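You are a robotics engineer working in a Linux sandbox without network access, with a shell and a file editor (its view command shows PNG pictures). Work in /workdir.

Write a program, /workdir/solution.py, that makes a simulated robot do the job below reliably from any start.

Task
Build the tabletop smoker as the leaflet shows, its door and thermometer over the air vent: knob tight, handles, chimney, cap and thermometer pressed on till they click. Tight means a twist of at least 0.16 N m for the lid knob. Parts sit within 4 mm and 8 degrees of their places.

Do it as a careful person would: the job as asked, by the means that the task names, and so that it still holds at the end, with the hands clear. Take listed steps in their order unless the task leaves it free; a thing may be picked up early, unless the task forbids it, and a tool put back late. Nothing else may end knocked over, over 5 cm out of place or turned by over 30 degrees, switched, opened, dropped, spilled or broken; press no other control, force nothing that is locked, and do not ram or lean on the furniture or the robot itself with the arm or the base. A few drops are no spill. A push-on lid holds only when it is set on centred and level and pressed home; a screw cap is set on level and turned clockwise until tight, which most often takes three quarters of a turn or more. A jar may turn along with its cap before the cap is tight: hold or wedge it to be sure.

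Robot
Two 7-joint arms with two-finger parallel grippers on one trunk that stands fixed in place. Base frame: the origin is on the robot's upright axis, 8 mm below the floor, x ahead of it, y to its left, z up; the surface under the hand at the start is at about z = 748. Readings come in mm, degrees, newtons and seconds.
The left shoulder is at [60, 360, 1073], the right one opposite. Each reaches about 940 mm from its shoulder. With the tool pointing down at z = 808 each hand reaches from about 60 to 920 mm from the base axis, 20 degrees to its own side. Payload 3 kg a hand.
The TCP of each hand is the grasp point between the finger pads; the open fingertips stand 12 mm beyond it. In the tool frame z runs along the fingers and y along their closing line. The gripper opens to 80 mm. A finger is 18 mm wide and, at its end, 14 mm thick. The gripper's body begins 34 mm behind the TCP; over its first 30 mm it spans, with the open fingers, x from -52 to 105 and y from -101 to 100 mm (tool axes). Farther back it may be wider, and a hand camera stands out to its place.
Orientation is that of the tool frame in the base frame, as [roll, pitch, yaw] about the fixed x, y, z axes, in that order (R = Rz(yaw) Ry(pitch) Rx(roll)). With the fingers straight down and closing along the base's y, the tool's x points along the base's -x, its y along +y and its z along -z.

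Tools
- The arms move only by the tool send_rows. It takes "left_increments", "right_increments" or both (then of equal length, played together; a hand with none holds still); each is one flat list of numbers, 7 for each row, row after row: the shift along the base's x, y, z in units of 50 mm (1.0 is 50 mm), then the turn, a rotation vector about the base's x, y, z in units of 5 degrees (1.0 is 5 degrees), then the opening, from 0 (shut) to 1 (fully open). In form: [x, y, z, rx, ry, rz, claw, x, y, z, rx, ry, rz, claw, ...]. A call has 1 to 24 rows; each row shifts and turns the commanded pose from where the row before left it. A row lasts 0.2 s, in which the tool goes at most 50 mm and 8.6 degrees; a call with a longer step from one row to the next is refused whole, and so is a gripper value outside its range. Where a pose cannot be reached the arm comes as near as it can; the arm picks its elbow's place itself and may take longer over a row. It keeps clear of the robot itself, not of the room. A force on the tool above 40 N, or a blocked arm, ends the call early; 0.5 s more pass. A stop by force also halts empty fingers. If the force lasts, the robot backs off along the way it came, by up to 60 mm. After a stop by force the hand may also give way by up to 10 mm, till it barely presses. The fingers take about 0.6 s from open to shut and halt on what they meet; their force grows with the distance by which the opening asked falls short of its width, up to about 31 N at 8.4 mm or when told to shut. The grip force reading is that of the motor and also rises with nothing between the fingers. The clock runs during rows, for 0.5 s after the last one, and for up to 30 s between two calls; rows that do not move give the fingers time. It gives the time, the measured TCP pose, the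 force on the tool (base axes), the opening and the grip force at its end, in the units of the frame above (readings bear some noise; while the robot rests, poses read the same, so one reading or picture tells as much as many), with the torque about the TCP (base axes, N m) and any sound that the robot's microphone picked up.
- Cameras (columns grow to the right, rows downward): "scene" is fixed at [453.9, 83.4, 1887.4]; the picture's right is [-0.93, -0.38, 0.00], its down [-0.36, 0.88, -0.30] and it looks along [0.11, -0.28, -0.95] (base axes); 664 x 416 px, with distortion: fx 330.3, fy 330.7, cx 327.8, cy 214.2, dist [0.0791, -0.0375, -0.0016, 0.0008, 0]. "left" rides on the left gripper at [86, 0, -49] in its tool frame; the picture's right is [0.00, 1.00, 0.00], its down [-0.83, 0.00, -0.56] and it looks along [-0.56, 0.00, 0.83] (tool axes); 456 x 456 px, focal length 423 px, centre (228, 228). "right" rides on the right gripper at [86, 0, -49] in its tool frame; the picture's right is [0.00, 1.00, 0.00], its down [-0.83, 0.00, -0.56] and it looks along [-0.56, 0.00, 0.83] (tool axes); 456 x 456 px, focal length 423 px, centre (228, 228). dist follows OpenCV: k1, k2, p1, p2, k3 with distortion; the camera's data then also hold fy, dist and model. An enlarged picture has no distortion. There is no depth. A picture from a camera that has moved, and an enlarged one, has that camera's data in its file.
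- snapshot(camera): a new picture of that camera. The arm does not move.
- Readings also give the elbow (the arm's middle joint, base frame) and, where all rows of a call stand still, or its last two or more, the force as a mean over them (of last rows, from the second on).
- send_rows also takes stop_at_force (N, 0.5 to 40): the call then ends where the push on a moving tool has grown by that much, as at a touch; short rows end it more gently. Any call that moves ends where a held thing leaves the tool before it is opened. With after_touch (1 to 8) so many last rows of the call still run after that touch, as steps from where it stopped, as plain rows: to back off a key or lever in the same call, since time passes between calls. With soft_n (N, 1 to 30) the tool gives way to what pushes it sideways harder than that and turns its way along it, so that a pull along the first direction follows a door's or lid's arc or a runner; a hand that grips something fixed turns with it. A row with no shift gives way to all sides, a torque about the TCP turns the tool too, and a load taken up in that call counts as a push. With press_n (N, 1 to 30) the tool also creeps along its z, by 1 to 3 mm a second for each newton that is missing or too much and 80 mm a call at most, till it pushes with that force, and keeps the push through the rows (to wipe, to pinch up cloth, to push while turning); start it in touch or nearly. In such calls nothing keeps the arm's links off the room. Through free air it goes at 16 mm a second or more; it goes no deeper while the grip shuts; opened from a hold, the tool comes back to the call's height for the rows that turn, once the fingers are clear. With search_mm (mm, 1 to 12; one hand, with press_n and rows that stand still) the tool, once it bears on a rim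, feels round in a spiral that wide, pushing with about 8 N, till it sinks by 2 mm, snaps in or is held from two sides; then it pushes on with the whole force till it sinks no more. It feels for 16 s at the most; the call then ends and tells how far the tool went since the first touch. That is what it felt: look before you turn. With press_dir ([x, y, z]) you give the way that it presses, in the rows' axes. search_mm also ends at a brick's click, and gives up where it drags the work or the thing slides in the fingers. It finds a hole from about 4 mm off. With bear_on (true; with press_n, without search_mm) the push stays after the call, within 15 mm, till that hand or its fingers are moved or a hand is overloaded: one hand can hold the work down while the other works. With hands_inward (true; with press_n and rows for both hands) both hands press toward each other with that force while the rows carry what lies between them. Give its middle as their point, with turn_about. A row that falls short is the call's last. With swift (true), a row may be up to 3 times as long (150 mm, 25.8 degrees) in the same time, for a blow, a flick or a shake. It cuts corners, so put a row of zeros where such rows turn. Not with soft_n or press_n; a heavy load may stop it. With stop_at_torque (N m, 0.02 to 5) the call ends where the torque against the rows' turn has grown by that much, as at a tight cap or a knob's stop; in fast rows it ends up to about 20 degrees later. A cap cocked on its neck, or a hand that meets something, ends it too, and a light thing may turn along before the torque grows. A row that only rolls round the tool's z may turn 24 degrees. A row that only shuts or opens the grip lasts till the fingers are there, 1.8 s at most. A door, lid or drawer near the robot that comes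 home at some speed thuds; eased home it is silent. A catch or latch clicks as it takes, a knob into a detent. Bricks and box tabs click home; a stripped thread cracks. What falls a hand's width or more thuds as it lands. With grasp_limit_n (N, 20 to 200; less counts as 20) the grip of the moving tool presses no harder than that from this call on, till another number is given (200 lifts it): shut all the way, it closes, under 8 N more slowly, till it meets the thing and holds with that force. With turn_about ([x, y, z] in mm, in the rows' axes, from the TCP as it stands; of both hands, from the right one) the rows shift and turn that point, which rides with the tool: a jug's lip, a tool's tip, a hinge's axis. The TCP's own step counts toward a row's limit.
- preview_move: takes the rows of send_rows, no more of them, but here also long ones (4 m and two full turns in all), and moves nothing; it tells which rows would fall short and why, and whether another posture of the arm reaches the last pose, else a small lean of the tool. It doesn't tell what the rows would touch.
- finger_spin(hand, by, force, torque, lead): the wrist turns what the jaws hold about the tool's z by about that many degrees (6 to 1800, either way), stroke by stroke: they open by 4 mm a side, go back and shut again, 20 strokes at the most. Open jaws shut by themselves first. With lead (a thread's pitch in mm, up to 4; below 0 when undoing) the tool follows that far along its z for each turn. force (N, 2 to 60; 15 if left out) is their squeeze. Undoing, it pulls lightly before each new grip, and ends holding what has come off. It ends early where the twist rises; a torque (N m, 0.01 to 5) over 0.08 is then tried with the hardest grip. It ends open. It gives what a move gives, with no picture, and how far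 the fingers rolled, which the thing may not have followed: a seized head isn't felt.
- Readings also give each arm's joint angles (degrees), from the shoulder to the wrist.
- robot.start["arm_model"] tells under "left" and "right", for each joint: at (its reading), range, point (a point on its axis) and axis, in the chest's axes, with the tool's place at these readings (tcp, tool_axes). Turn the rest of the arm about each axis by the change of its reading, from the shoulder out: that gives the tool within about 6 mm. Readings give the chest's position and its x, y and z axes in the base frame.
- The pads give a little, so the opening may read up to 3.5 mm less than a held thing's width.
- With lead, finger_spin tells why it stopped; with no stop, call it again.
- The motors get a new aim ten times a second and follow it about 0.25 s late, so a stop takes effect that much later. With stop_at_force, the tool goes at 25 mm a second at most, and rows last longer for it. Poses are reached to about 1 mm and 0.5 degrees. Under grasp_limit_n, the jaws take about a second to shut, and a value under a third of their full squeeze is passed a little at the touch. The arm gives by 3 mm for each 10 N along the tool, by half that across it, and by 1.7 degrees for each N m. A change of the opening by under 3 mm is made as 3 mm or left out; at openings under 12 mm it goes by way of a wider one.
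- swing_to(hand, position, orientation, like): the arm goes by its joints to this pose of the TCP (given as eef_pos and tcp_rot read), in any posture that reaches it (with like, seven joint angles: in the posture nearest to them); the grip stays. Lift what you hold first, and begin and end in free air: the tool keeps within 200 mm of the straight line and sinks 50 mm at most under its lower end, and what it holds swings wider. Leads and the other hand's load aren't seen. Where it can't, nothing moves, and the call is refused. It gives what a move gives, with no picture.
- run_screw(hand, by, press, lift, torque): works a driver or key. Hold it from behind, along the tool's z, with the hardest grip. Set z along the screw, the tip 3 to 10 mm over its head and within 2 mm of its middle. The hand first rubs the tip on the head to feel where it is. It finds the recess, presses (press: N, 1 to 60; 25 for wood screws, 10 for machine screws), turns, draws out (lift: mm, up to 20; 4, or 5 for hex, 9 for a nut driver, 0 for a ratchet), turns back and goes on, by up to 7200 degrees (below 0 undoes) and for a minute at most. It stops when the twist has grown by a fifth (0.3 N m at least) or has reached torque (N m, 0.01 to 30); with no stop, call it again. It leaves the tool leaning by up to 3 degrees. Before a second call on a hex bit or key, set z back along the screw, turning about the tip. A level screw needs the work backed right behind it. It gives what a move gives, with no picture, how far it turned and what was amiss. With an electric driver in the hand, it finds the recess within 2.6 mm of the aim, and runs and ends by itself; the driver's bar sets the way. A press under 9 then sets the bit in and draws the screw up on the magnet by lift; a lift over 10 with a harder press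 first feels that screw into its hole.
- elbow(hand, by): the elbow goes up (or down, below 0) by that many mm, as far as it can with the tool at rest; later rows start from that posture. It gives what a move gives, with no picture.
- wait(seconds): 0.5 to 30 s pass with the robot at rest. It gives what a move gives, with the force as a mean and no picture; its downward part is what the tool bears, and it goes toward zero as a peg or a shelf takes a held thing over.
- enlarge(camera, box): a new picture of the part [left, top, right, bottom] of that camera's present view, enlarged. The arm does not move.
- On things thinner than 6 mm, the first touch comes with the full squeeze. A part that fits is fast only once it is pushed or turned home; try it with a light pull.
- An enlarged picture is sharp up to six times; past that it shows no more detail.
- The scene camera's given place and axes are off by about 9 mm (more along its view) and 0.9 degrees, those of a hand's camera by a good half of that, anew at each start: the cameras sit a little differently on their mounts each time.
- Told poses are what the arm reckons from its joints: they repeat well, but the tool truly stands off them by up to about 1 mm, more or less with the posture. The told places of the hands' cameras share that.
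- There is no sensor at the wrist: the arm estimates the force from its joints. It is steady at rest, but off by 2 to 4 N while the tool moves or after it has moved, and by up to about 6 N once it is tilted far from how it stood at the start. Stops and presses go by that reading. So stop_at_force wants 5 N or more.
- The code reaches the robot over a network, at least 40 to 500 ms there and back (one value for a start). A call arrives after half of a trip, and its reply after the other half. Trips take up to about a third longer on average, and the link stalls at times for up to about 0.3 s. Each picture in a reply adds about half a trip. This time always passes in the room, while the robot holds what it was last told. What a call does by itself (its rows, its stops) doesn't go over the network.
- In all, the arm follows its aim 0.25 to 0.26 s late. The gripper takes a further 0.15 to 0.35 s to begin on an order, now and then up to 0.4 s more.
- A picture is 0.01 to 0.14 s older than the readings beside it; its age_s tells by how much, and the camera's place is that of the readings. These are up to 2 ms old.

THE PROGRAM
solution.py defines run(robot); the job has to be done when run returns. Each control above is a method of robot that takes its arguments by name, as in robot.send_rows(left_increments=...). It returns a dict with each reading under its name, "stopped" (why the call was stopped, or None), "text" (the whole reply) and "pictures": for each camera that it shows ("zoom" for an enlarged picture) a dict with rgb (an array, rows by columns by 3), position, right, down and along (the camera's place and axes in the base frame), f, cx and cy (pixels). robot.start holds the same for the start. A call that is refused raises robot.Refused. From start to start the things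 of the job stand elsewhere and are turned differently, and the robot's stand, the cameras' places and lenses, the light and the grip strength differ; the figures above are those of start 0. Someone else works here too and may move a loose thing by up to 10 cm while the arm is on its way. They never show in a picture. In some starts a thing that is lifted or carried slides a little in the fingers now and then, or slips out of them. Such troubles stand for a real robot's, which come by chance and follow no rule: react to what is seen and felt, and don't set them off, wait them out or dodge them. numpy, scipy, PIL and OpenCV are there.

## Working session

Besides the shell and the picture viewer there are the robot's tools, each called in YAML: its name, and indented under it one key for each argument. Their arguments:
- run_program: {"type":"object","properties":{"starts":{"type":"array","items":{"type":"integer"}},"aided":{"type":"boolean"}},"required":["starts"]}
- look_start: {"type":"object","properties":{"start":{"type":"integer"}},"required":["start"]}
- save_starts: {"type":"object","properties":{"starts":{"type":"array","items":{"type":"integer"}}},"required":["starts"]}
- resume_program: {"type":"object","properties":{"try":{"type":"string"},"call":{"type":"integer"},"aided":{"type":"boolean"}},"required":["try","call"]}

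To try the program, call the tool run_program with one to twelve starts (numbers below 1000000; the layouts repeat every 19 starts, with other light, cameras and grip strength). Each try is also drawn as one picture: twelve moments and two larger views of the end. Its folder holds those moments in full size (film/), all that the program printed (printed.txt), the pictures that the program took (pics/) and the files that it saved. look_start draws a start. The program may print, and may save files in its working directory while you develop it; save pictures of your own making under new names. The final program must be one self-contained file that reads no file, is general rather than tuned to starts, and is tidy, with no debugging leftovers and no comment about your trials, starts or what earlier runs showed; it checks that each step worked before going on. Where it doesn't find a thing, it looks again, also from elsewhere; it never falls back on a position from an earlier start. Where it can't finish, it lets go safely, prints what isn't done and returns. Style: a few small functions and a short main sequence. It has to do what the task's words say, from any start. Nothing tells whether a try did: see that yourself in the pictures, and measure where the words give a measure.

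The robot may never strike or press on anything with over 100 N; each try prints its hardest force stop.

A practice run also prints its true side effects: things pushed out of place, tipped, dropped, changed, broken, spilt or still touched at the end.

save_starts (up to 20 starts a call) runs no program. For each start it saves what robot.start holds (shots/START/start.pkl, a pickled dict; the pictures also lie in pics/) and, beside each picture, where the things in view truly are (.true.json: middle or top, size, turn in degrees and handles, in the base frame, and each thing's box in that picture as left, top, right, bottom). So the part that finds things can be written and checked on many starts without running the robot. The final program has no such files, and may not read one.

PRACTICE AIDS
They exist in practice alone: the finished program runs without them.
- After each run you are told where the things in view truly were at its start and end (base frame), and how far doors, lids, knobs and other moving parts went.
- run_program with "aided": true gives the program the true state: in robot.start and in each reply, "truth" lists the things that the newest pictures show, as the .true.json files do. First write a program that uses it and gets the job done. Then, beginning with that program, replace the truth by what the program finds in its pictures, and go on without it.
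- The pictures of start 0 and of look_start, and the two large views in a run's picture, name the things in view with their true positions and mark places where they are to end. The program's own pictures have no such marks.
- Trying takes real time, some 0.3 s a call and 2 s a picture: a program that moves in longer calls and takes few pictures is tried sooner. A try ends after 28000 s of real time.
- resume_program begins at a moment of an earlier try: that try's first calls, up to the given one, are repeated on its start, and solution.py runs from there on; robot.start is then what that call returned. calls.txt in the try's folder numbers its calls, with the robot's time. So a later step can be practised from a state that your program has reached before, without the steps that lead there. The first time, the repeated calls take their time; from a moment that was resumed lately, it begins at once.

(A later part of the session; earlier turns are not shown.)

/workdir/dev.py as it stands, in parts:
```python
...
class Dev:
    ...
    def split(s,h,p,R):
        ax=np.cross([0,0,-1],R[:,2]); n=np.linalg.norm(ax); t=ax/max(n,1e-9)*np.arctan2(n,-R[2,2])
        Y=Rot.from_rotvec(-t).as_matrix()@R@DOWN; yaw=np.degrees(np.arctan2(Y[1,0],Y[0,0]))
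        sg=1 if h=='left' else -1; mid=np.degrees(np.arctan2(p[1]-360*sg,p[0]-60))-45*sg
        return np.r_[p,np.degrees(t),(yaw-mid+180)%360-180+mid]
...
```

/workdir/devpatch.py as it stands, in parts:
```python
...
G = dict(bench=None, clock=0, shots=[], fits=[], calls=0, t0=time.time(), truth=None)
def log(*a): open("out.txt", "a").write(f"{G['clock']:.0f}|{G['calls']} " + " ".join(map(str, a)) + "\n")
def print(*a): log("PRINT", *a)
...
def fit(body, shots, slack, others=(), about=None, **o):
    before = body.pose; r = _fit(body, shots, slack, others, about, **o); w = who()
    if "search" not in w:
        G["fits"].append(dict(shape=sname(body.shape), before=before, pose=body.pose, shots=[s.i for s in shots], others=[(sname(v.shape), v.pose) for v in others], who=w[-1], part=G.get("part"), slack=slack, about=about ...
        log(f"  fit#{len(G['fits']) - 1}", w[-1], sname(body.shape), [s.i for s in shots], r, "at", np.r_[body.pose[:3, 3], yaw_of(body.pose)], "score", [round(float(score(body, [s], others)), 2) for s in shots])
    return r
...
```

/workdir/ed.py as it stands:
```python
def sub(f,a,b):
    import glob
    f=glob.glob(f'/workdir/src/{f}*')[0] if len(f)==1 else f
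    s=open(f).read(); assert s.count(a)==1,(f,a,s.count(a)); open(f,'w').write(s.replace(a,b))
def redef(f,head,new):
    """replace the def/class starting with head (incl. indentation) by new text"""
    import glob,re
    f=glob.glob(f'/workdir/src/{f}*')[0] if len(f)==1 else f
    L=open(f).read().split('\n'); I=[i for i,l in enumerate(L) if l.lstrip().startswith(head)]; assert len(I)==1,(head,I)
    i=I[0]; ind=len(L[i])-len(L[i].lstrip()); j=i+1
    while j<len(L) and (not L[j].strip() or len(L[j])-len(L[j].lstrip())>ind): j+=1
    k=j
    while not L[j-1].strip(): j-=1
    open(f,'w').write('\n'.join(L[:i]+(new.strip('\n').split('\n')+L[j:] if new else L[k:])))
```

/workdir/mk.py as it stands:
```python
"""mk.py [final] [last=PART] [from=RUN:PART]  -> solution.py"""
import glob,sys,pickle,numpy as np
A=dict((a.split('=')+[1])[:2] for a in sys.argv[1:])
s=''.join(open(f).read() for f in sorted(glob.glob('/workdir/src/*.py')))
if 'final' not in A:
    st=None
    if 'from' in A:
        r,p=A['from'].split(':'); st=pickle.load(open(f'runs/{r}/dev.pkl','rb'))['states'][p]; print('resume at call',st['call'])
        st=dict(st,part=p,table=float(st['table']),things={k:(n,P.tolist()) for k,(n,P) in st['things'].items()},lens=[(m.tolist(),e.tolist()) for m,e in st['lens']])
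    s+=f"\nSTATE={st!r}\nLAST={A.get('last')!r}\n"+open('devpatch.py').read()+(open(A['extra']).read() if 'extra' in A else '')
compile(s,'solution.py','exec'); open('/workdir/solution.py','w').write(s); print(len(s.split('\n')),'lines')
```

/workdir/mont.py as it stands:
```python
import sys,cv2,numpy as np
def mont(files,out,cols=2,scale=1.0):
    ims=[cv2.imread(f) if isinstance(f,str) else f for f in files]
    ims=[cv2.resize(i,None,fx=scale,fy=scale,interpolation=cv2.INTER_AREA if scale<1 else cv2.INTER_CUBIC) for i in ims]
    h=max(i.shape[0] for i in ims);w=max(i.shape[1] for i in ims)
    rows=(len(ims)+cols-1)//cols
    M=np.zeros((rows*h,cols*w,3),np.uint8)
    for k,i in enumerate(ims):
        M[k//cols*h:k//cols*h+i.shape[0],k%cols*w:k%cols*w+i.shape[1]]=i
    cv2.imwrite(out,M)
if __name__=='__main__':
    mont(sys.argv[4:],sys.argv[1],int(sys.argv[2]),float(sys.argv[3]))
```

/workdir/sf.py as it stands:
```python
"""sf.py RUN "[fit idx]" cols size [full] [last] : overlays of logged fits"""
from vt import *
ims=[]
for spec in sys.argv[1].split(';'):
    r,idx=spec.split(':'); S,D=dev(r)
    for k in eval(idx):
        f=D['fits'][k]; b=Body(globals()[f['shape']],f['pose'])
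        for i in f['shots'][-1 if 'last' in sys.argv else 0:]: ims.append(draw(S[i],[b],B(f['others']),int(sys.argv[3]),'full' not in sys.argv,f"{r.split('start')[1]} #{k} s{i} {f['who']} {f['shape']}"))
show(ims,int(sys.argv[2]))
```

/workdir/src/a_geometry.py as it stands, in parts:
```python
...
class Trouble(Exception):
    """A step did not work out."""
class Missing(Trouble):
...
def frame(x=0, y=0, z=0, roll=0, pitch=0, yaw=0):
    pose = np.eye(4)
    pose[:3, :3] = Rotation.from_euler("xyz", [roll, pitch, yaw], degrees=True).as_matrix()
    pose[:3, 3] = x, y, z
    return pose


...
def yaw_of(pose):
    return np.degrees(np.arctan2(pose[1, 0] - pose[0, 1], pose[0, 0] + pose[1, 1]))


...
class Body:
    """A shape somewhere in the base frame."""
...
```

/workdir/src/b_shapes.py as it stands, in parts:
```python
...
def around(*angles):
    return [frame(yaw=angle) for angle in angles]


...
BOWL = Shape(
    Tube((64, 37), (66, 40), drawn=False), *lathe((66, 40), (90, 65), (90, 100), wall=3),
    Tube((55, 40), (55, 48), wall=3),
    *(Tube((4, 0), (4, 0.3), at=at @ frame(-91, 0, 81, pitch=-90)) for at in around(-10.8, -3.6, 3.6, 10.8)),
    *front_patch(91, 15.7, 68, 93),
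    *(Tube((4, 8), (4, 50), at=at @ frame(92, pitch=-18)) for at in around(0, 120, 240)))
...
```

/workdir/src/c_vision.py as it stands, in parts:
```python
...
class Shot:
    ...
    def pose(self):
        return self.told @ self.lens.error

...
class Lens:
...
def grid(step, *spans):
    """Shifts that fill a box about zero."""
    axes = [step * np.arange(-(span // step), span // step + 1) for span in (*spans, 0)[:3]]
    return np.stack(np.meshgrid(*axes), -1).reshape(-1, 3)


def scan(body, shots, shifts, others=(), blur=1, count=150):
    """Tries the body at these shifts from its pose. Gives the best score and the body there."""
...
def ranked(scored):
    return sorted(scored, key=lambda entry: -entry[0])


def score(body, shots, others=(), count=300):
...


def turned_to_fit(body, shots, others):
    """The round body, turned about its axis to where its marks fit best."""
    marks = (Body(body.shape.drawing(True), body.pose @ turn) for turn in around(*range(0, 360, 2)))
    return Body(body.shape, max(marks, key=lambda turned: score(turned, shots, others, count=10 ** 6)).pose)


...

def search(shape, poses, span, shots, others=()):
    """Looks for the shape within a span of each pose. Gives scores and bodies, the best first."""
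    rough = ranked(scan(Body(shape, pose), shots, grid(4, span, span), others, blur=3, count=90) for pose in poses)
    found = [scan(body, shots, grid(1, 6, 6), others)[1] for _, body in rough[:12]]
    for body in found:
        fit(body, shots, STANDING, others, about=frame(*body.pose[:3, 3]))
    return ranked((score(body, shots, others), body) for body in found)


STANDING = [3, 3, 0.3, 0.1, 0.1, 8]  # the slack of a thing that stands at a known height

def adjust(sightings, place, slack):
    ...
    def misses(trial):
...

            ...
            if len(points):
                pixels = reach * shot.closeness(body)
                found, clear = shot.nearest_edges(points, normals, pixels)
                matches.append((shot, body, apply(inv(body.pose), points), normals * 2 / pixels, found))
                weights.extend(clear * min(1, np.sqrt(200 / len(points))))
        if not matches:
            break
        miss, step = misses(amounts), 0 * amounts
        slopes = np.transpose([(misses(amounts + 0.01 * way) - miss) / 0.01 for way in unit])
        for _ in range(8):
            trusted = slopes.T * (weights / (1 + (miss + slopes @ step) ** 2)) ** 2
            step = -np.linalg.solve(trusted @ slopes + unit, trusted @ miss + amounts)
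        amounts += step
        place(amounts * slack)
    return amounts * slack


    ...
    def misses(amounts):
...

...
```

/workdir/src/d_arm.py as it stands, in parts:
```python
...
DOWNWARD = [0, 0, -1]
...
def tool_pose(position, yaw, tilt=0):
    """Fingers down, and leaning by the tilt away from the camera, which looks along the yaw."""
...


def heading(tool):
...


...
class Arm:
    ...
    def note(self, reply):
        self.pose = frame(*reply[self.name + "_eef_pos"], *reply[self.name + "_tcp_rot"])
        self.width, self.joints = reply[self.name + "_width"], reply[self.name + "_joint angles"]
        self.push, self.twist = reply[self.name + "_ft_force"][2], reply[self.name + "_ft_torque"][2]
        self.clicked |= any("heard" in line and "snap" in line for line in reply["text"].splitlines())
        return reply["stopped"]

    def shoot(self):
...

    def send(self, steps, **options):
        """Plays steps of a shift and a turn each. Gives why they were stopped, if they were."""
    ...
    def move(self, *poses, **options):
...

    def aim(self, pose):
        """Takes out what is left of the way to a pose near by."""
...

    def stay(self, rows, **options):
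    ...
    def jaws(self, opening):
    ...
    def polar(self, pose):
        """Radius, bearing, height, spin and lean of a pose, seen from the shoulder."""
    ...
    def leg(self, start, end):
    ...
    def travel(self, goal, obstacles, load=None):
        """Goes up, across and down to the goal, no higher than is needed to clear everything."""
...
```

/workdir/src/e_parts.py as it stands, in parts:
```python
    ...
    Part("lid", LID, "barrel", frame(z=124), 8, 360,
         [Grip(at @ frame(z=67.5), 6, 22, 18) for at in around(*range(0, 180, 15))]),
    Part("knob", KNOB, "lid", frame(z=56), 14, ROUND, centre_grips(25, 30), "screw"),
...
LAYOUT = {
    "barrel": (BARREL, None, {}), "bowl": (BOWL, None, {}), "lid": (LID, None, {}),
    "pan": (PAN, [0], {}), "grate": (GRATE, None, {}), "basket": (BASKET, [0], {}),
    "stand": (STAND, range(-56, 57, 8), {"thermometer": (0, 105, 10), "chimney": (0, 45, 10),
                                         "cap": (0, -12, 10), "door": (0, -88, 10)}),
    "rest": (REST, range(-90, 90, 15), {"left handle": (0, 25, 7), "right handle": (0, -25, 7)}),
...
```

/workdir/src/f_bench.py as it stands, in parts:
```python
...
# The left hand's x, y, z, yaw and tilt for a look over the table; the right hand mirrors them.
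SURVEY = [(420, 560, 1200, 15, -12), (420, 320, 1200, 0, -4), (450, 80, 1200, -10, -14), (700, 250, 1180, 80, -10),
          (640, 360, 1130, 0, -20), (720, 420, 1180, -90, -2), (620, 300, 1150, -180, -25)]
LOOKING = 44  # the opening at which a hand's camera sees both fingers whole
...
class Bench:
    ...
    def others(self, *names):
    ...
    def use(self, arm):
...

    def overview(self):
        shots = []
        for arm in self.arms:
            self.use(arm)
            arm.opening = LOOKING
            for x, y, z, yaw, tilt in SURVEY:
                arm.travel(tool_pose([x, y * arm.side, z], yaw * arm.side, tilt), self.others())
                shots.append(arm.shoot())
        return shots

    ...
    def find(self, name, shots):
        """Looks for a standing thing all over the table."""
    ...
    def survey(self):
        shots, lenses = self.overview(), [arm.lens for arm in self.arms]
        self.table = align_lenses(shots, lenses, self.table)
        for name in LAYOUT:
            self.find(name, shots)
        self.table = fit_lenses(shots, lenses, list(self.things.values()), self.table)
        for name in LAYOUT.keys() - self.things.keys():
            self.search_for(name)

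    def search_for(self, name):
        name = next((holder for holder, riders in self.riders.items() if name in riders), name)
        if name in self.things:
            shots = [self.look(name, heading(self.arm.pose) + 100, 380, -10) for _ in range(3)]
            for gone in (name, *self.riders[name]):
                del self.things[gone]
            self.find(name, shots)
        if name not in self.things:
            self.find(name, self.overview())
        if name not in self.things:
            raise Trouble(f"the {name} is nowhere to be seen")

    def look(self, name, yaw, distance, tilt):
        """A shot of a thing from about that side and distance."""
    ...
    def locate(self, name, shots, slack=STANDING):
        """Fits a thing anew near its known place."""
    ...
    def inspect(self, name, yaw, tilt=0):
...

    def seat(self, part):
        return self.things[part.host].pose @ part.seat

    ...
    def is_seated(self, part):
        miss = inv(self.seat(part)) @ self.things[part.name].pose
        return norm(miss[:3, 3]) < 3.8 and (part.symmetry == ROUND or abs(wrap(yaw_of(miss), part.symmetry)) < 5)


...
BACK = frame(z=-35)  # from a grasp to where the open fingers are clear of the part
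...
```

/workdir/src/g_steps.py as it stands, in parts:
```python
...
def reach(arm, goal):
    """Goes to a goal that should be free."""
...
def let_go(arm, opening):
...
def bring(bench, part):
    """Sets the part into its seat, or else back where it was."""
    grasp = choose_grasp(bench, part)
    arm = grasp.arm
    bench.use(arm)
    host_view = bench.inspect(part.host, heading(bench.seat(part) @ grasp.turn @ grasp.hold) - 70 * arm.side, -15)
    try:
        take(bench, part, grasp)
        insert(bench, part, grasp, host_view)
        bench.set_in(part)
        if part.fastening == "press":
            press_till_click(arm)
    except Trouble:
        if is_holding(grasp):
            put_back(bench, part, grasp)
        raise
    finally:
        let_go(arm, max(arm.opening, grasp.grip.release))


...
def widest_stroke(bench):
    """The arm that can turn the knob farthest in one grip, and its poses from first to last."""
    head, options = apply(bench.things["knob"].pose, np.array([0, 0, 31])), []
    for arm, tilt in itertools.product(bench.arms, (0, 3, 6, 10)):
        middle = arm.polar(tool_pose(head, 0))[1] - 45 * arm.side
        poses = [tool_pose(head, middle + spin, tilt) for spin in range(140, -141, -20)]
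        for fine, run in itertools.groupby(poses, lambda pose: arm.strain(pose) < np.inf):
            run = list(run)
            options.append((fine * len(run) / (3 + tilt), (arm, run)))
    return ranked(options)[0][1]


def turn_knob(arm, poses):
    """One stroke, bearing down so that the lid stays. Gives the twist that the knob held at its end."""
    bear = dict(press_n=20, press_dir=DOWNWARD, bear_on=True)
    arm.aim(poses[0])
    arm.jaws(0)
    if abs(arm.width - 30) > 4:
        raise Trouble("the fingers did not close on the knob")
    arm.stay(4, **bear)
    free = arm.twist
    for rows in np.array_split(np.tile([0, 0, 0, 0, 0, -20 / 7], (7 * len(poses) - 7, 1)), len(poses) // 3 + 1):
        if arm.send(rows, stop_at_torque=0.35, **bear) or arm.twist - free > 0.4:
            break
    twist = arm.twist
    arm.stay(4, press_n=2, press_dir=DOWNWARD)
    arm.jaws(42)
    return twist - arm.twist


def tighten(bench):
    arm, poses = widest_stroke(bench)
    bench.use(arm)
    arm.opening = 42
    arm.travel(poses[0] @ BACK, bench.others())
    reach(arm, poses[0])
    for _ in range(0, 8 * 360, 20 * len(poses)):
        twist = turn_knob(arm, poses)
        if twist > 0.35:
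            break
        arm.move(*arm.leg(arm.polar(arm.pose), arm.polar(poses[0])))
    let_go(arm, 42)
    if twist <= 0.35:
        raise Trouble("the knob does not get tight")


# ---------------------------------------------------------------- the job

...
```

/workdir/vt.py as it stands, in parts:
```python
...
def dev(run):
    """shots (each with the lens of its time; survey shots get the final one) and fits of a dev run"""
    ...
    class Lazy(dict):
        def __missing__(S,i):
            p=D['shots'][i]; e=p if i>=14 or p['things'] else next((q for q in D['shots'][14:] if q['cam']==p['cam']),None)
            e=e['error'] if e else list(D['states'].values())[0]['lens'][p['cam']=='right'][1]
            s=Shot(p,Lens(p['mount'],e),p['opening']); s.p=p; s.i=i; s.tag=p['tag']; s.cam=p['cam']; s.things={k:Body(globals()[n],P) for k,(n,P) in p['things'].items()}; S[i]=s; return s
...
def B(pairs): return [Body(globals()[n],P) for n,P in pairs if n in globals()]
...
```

View /workdir/pics/a.png

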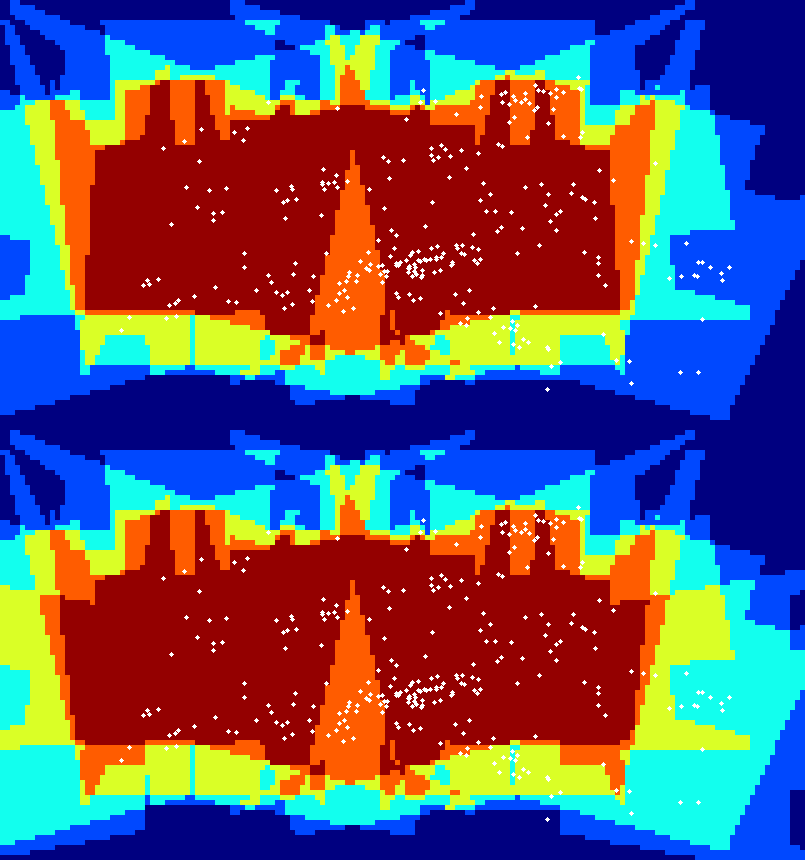

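```bash
cd /workdir && export OMP_NUM_THREADS=1 OPENBLAS_NUM_THREADS=1 && cat > e1.py <<'E'
from ed import *
sub('f','''SURVEY = [(420, 560, 1200, 15, -12), (420, 320, 1200, 0, -4), (450, 80, 1200, -10, -14), (700, 250, 1180, 80, -10),
          (640, 360, 1130, 0, -20), (720, 420, 1180, -90, -2), (620, 300, 1150, -180, -25)]''',
'''SURVEY = [(400, 620, 1200, 10, -14), (420, 320, 1200, 0, -4), (450, 80, 1200, -10, -14), (700, 250, 1180, 80, -10),
          (480, 520, 1200, 90, -14), (640, 360, 1130, 0, -20), (720, 420, 1180, -90, -2), (620, 300, 1150, -180, -25)]''')
redef('c','def search(','''
def search(shape, poses, span, shots, others=()):
    """Looks for the shape within a span of each pose. Gives scores and bodies, the best first."""
    rough = ranked(scan(Body(shape, pose), shots, grid(4, span, span), others, blur=3, count=90) for pose in poses)
    finer = ranked(scan(body, shots, grid(2, 14, 14), others, blur=2, count=90) for _, body in rough[:60])
    found = [scan(body, shots, grid(1, 4, 4), others)[1] for _, body in finer[:12]]
    for body in found:
        fit(body, shots, STANDING, others, about=frame(*body.pose[:3, 3]))
    return ranked((score(body, shots, others), body) for body in found)
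''')
redef('f','def overview(','''
    def overview(self, shift=0):
        shots = []
        for arm in self.arms:
            self.use(arm)
            arm.opening = LOOKING
            for x, y, z, yaw, tilt in SURVEY:
                arm.travel(tool_pose([x + shift, (y + shift) * arm.side, z], yaw * arm.side, tilt), self.others())
                shots.append(arm.shoot())
        return shots
''')
sub('f','''        for name in LAYOUT.keys() - self.things.keys():
            self.search_for(name)
''','')
sub('f','self.find(name, self.overview())','self.find(name, self.overview(shift=50))')
sub('f','''        miss = inv(self.seat(part)) @ self.things[part.name].pose
''','''        for name in {part.host, part.name} - self.things.keys():
            raise Missing(name)
        miss = inv(self.seat(part)) @ self.things[part.name].pose
''')
sub('e','frame(z=67.5), 6','frame(z=70), 6')
sub('g','np.array([0, 0, 31])','np.array([0, 0, 25.5])')
redef('g','def turn_knob(','''
def turn_knob(arm, poses):
    """One stroke, bearing down so that the lid stays. Gives the angle after which the knob held, if it did."""
    bear = dict(press_n=20, press_dir=DOWNWARD, bear_on=True)
    arm.aim(poses[0])
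    arm.jaws(0)
    if abs(arm.width - 30) > 4:
        raise Trouble("the fingers did not close on the knob")
    arm.stay(4, **bear)
    stopped = arm.send(np.tile([0, 0, 0, 0, 0, -20 / 7], (7 * len(poses) - 7, 1)), stop_at_torque=0.35, **bear)
    arm.stay(4, press_n=2, press_dir=DOWNWARD)
    arm.jaws(42)
    return arm.polar(poses[0])[3] - arm.polar(arm.pose)[3] if stopped and "torque" in stopped else np.inf
''')
redef('g','def tighten(','''
def tighten(bench):
    """Turns the knob till it holds against the twist of a fresh grip."""
    arm, poses = widest_stroke(bench)
    bench.use(arm)
    arm.opening = 42
    arm.travel(poses[0] @ BACK, bench.others())
    try:
        reach(arm, poses[0])
        for _ in range(0, 8 * 360, 20 * len(poses)):
            if turn_knob(arm, poses) < 40:
                return
            arm.move(*arm.leg(arm.polar(arm.pose), arm.polar(poses[0])))
        raise Trouble("the knob does not get tight")
    finally:
        let_go(arm, 42)
''')
sub('d','''        self.push, self.twist = reply[self.name + "_ft_force"][2], reply[self.name + "_ft_torque"][2]
''','''        self.push = reply[self.name + "_ft_force"][2]
''')
E
python3 e1.py; grep -h "turn_knob" runs/018_start1/out.txt | grep -i -m6 "stopped" | cut -c1-330; grep -h -E "fit#.*BOWL" runs/018_start[013]/out.txt | cut -c1-150
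```

```text
1052|541 EVENT install/tighten/turn_knob stopped in row 14 (left hand): the torque grew by the amount asked; the commanded pose is now the measured one
1052|541    . install/tighten/turn_knob l {'stop_at_torque': 0.35, 'press_n': 20, 'bear_on': True} [ 722.3   56.  1042.5] F [ 0.8  1.  -1.6] Tz -0.11 w 29.0 stopped in row 14 (left hand): the torque grew by the amount asked; the commanded pose is now the measured one
1065|549 EVENT install/tighten/turn_knob stopped in row 8 (left hand): the torque grew by the amount asked; the commanded pose is now the measured one
1065|549    . install/tighten/turn_knob l {'stop_at_torque': 0.35, 'press_n': 20, 'bear_on': True} [ 722.8   56.3 1040.3] F [-2.1 -0.4  0. ] Tz 0.08 w 29.0 stopped in row 8 (left hand): the torque grew by the amount asked; the commanded pose is now the measured one
1079|558 EVENT install/tighten/turn_knob stopped in row 12 (left hand): the torque grew by the amount asked; the commanded pose is now the measured one
1079|558    . install/tighten/turn_knob l {'stop_at_torque': 0.35, 'press_n': 20, 'bear_on': True} [ 721.7   54.7 1040.3] F [-2.1 -0.5 -0.8] Tz 0.05 w 29.0 stopped in row 12 (left hand): the torque grew by the amount asked; the commanded pose is now the measured one
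120|49   fit#0 locate BOWL [14] [ 1.  -0.6  0.2  0.   0.   2.2] at [ 647.  -296.9  748.   -26.5] score [0.3]
147|66   fit#5 line_up BOWL [14, 17] [-0.3 -0.   0.4  0.   0.   1.8] at [ 646.7 -296.7  748.4  -24.8] score [0.3, 0.16]
157|74   fit#8 line_up BOWL [14, 18] [ 0.2 -0.   0.2  0.  -0.  -1.6] at [ 646.8 -296.8  748.6  -26.4] score [0.35, 0.12]
170|84   fit#10 locate BOWL [19] [-0.1 -0.4 -0.2 -0.  -0.   1.8] at [ 646.5 -296.6  748.4  -24.5] score [0.31]
232|124   fit#22 locate BOWL [26] [ 0.2  0.6  0.2 -0.   0.  -0.4] at [ 647.5 -296.7  748.6  -24.9] score [0.32]
279|144   fit#25 locate BOWL [32] [ 0.5  0.3  0.1 -0.   0.  -0.1] at [ 647.6 -296.6  748.7  -25. ] score [0.31]
310|161   fit#30 line_up BOWL [32, 35] [-0.3 -0.1 -0.3 -0.1  0.  -0.1] at [ 647.2 -296.6  748.4  -25.1] score [0.3, 0.35]
319|170   fit#33 line_up BOWL [32, 36] [ 0.2 -0.2  0.1  0.1  0.1 -1.5] at [ 647.3 -296.9  748.4  -26.6] score [0.3, 0.35]
331|177   fit#35 locate BOWL [37] [-0.2  0.6 -0.4 -0.1 -0.1 -0.2] at [ 646.9 -296.7  748.1  -26.8] score [0.24]
136|53   fit#0 locate BOWL [14] [ 0.5  0.5  0.2 -0.   0.  -0.1] at [721.4  56.5 747.3  10.5] score [0.32]
163|71   fit#5 line_up BOWL [14, 17] [ 0.   0.   0.2  0.  -0.1 -4. ] at [721.5  56.5 747.5   6.5] score [0.34, 0.26]
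173|80   fit#8 line_up BOWL [14, 18] [-0.1  0.1  0.1  0.  -0.1 -0. ] at [721.4  56.6 747.6   6.5] score [0.37, 0.14]
186|90   fit#10 locate BOWL [19] [-0.2  0.4 -0.1 -0.   0.   0.3] at [721.1  56.4 747.4   6.8] score [0.33]
247|132   fit#22 locate BOWL [26] [ 0.3  0.2  0.1 -0.   0.  -0.2] at [721.4  56.7 747.6   6.7] score [0.35]
274|150   fit#27 line_up BOWL [26, 29] [-0.7  0.1 -0.4  0.   0.   0.3] at [720.7  56.7 747.1   7. ] score [0.31, 0.23]
280|156   fit#30 line_up BOWL [26, 30] [ 0.3 -0.3 -0.2 -0.  -0.  -0.3] at [721.   56.4 747.    6.7] score [0.3, 0.23]
295|166   fit#32 locate BOWL [31] [-0.  -0.1 -0.3  0.1  0.   1.2] at [720.5  56.3 746.7   7.8] score [0.33]
153|53   fit#0 locate BOWL [14] [ 0.6  0.3 -0.1 -0.  -0.   0.3] at [732.9  57.7 735.7  19.5] score [0.3]
185|70   fit#5 line_up BOWL [14, 17] [-0.5  0.2  0.2  0.  -0.  -0.2] at [732.4  57.7 735.9  19.3] score [0.32, 0.24]
194|76   fit#8 line_up BOWL [14, 18] [ 0.3 -0.   0.3  0.  -0.   1.3] at [732.6  57.8 736.2  20.6] score [0.36, 0.14]
208|84   fit#10 locate BOWL [19] [-0.2  0.3 -0.2 -0.  -0.   0.6] at [732.3  58.  736.   21.2] score [0.3]
282|127   fit#22 locate BOWL [26] [ 0.3  0.1 -0.1 -0.   0.   0.9] at [733.1  57.7 735.8  22.1] score [0.32]
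314|143   fit#27 line_up BOWL [26, 29] [-0.3  0.1 -0.1 -0.  -0.1 -3.3] at [732.8  57.7 735.7  18.8] score [0.29, 0.28]
325|152   fit#30 line_up BOWL [26, 30] [ 0.  -0.2 -0.3 -0.1 -0.2  0.2] at [732.9  57.5 735.4  18.9] score [0.27, 0.31]
343|162   fit#32 locate BOWL [31] [ 0.5  0.4 -0.4  0.   0.  -0.3] at [733.2  58.  735.1  18.6] score [0.24]
```

```bash
cd /workdir && export OMP_NUM_THREADS=1 OPENBLAS_NUM_THREADS=1 && python3 sf.py "018_start1:[0,5,22];018_start3:[0,22]" 3 500
```

```text
(no output)
```

View /workdir/pics/a.png

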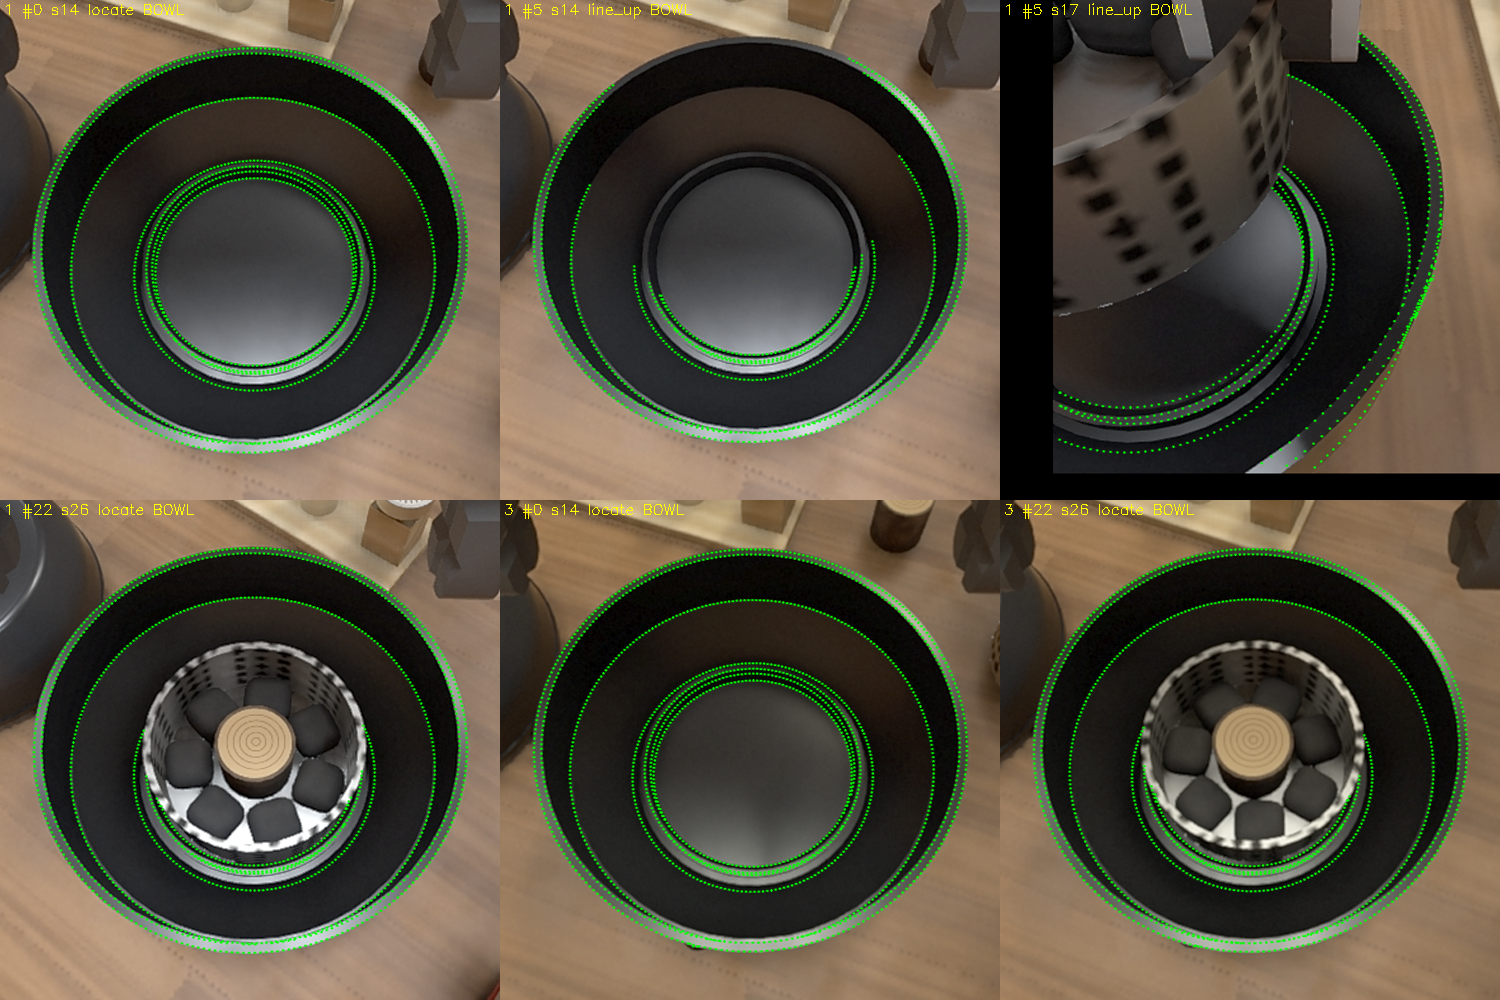

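```bash
cd /workdir && export OMP_NUM_THREADS=1 OPENBLAS_NUM_THREADS=1 && cat > e1.py <<'E'
from ed import *
sub('c','(misses(amounts + 0.01 * way) - miss) / 0.01','(misses(amounts + 1e-6 * way) - miss) / 1e-6')
sub('g','''    host_view = bench.inspect(part.host, heading(bench.seat(part) @ grasp.turn @ grasp.hold) - 70 * arm.side, -15)
''','''    if part.symmetry == 360:
        host_view = bench.inspect(part.host, yaw_of(bench.seat(part)), 5)
    else:
        host_view = bench.inspect(part.host, heading(bench.seat(part) @ grasp.turn @ grasp.hold) - 70 * arm.side, -15)
''')
sub('vt.py',"e=p if i>=14 or p['things'] else next((q for q in D['shots'][14:] if q['cam']==p['cam']),None)","e=p if p['things'] else next((q for q in D['shots'] if q['things'] and q['cam']==p['cam']),None)")
E
python3 e1.py; cat > x_skip.py <<'E'

_bring = bring
def bring(bench, part):
    try: _bring(bench, part)
    except Trouble as t:
        if "left the tool" in str(t):
            for k in range(4):
                with contextlib.suppress(Trouble):
                    bench.look(part.name, heading(bench.arm.pose) + 90, 330, -10)
                    if k in (0, 3): log("FALLEN", [(x["name"], x["centre"], x.get("size"), x["foot_top_z"], x.get("tilt")) for x in G["truth"] or [] if x["name"].endswith(part.name.split()[-1])], "table", round(bench.table, 1), "was", bench.things[part.name].middle)
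            try: bench.inspect(part.name, heading(bench.arm.pose))
            except Missing: raise StopIteration
        raise
_install = install
def install(bench, part):
    try: _install(bench, part)
    except (Trouble, StopIteration) as t:
        print("SKIP", part.name, t)
        if part.name in ("barrel", "lid", "basket"): raise
E
python3 mk.py extra=x_skip.py; cat > t9.py <<'E'
from vt import *
S,D=dev('018_start1')
for k in (5,8,22,27,32):
    f=D['fits'][k]; b=Body(BOWL,f['before']); print(fit(b,[S[i] for i in f['shots']],STANDING,B(f['others'])))
print([x for x in S[20].p['truth']][:2])
E
python3 t9.py
```

```text
1309 lines
[-0.11 -0.38  0.11 -0.04 -0.05 -3.86]
[ 0.27 -0.3   0.35  0.02 -0.1  -2.38]
[ 0.29  0.19  0.1  -0.01  0.01  0.  ]
[-0.5   0.08 -0.32  0.02  0.04 -0.01]
[ 0.   -0.14 -0.31  0.1   0.    1.15]
[{'name': 'fire bowl', 'centre': [725.0, 56.0, 797.0], 'size': [179.0, 186.0, 101.0], 'yaw': -79.0, 'tilt': 0, 'foot_top_z': [747.0, 847.0]}, {'name': 'charcoal basket', 'centre': [722.0, 57.0, 808.0], 'size': [100.0, 100.0, 42.0], 'yaw': -91.0, 'tilt': 0, 'foot_top_z': [787.0, 829.0]}]
```

```bash
cd /workdir && export OMP_NUM_THREADS=1 OPENBLAS_NUM_THREADS=1 && cat > e1.py <<'E'
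from ed import *
sub('c','def turned_to_fit(body, shots, others):','def turned_to_fit(body, shots, others, span=180):')
sub('c','around(*range(0, 360, 2)))','around(*range(-span, span, 2)))')
sub('g','host_view = bench.inspect(part.host, yaw_of(bench.seat(part)), 5)','host_view = bench.face(part.host)')
sub('f','''    def seat(self, part):''','''    def face(self, name):
        """Looks at a thing's front to learn how it is turned."""
        shot = self.inspect(name, yaw_of(self.things[name].pose), 5)
        self.things[name] = turned_to_fit(self.things[name], [shot], self.others(name), span=20)
        self.locate(name, [shot])
        return shot

    def seat(self, part):''')
E
python3 e1.py; python3 mk.py extra=x_skip.py
```

```text
1316 lines
```

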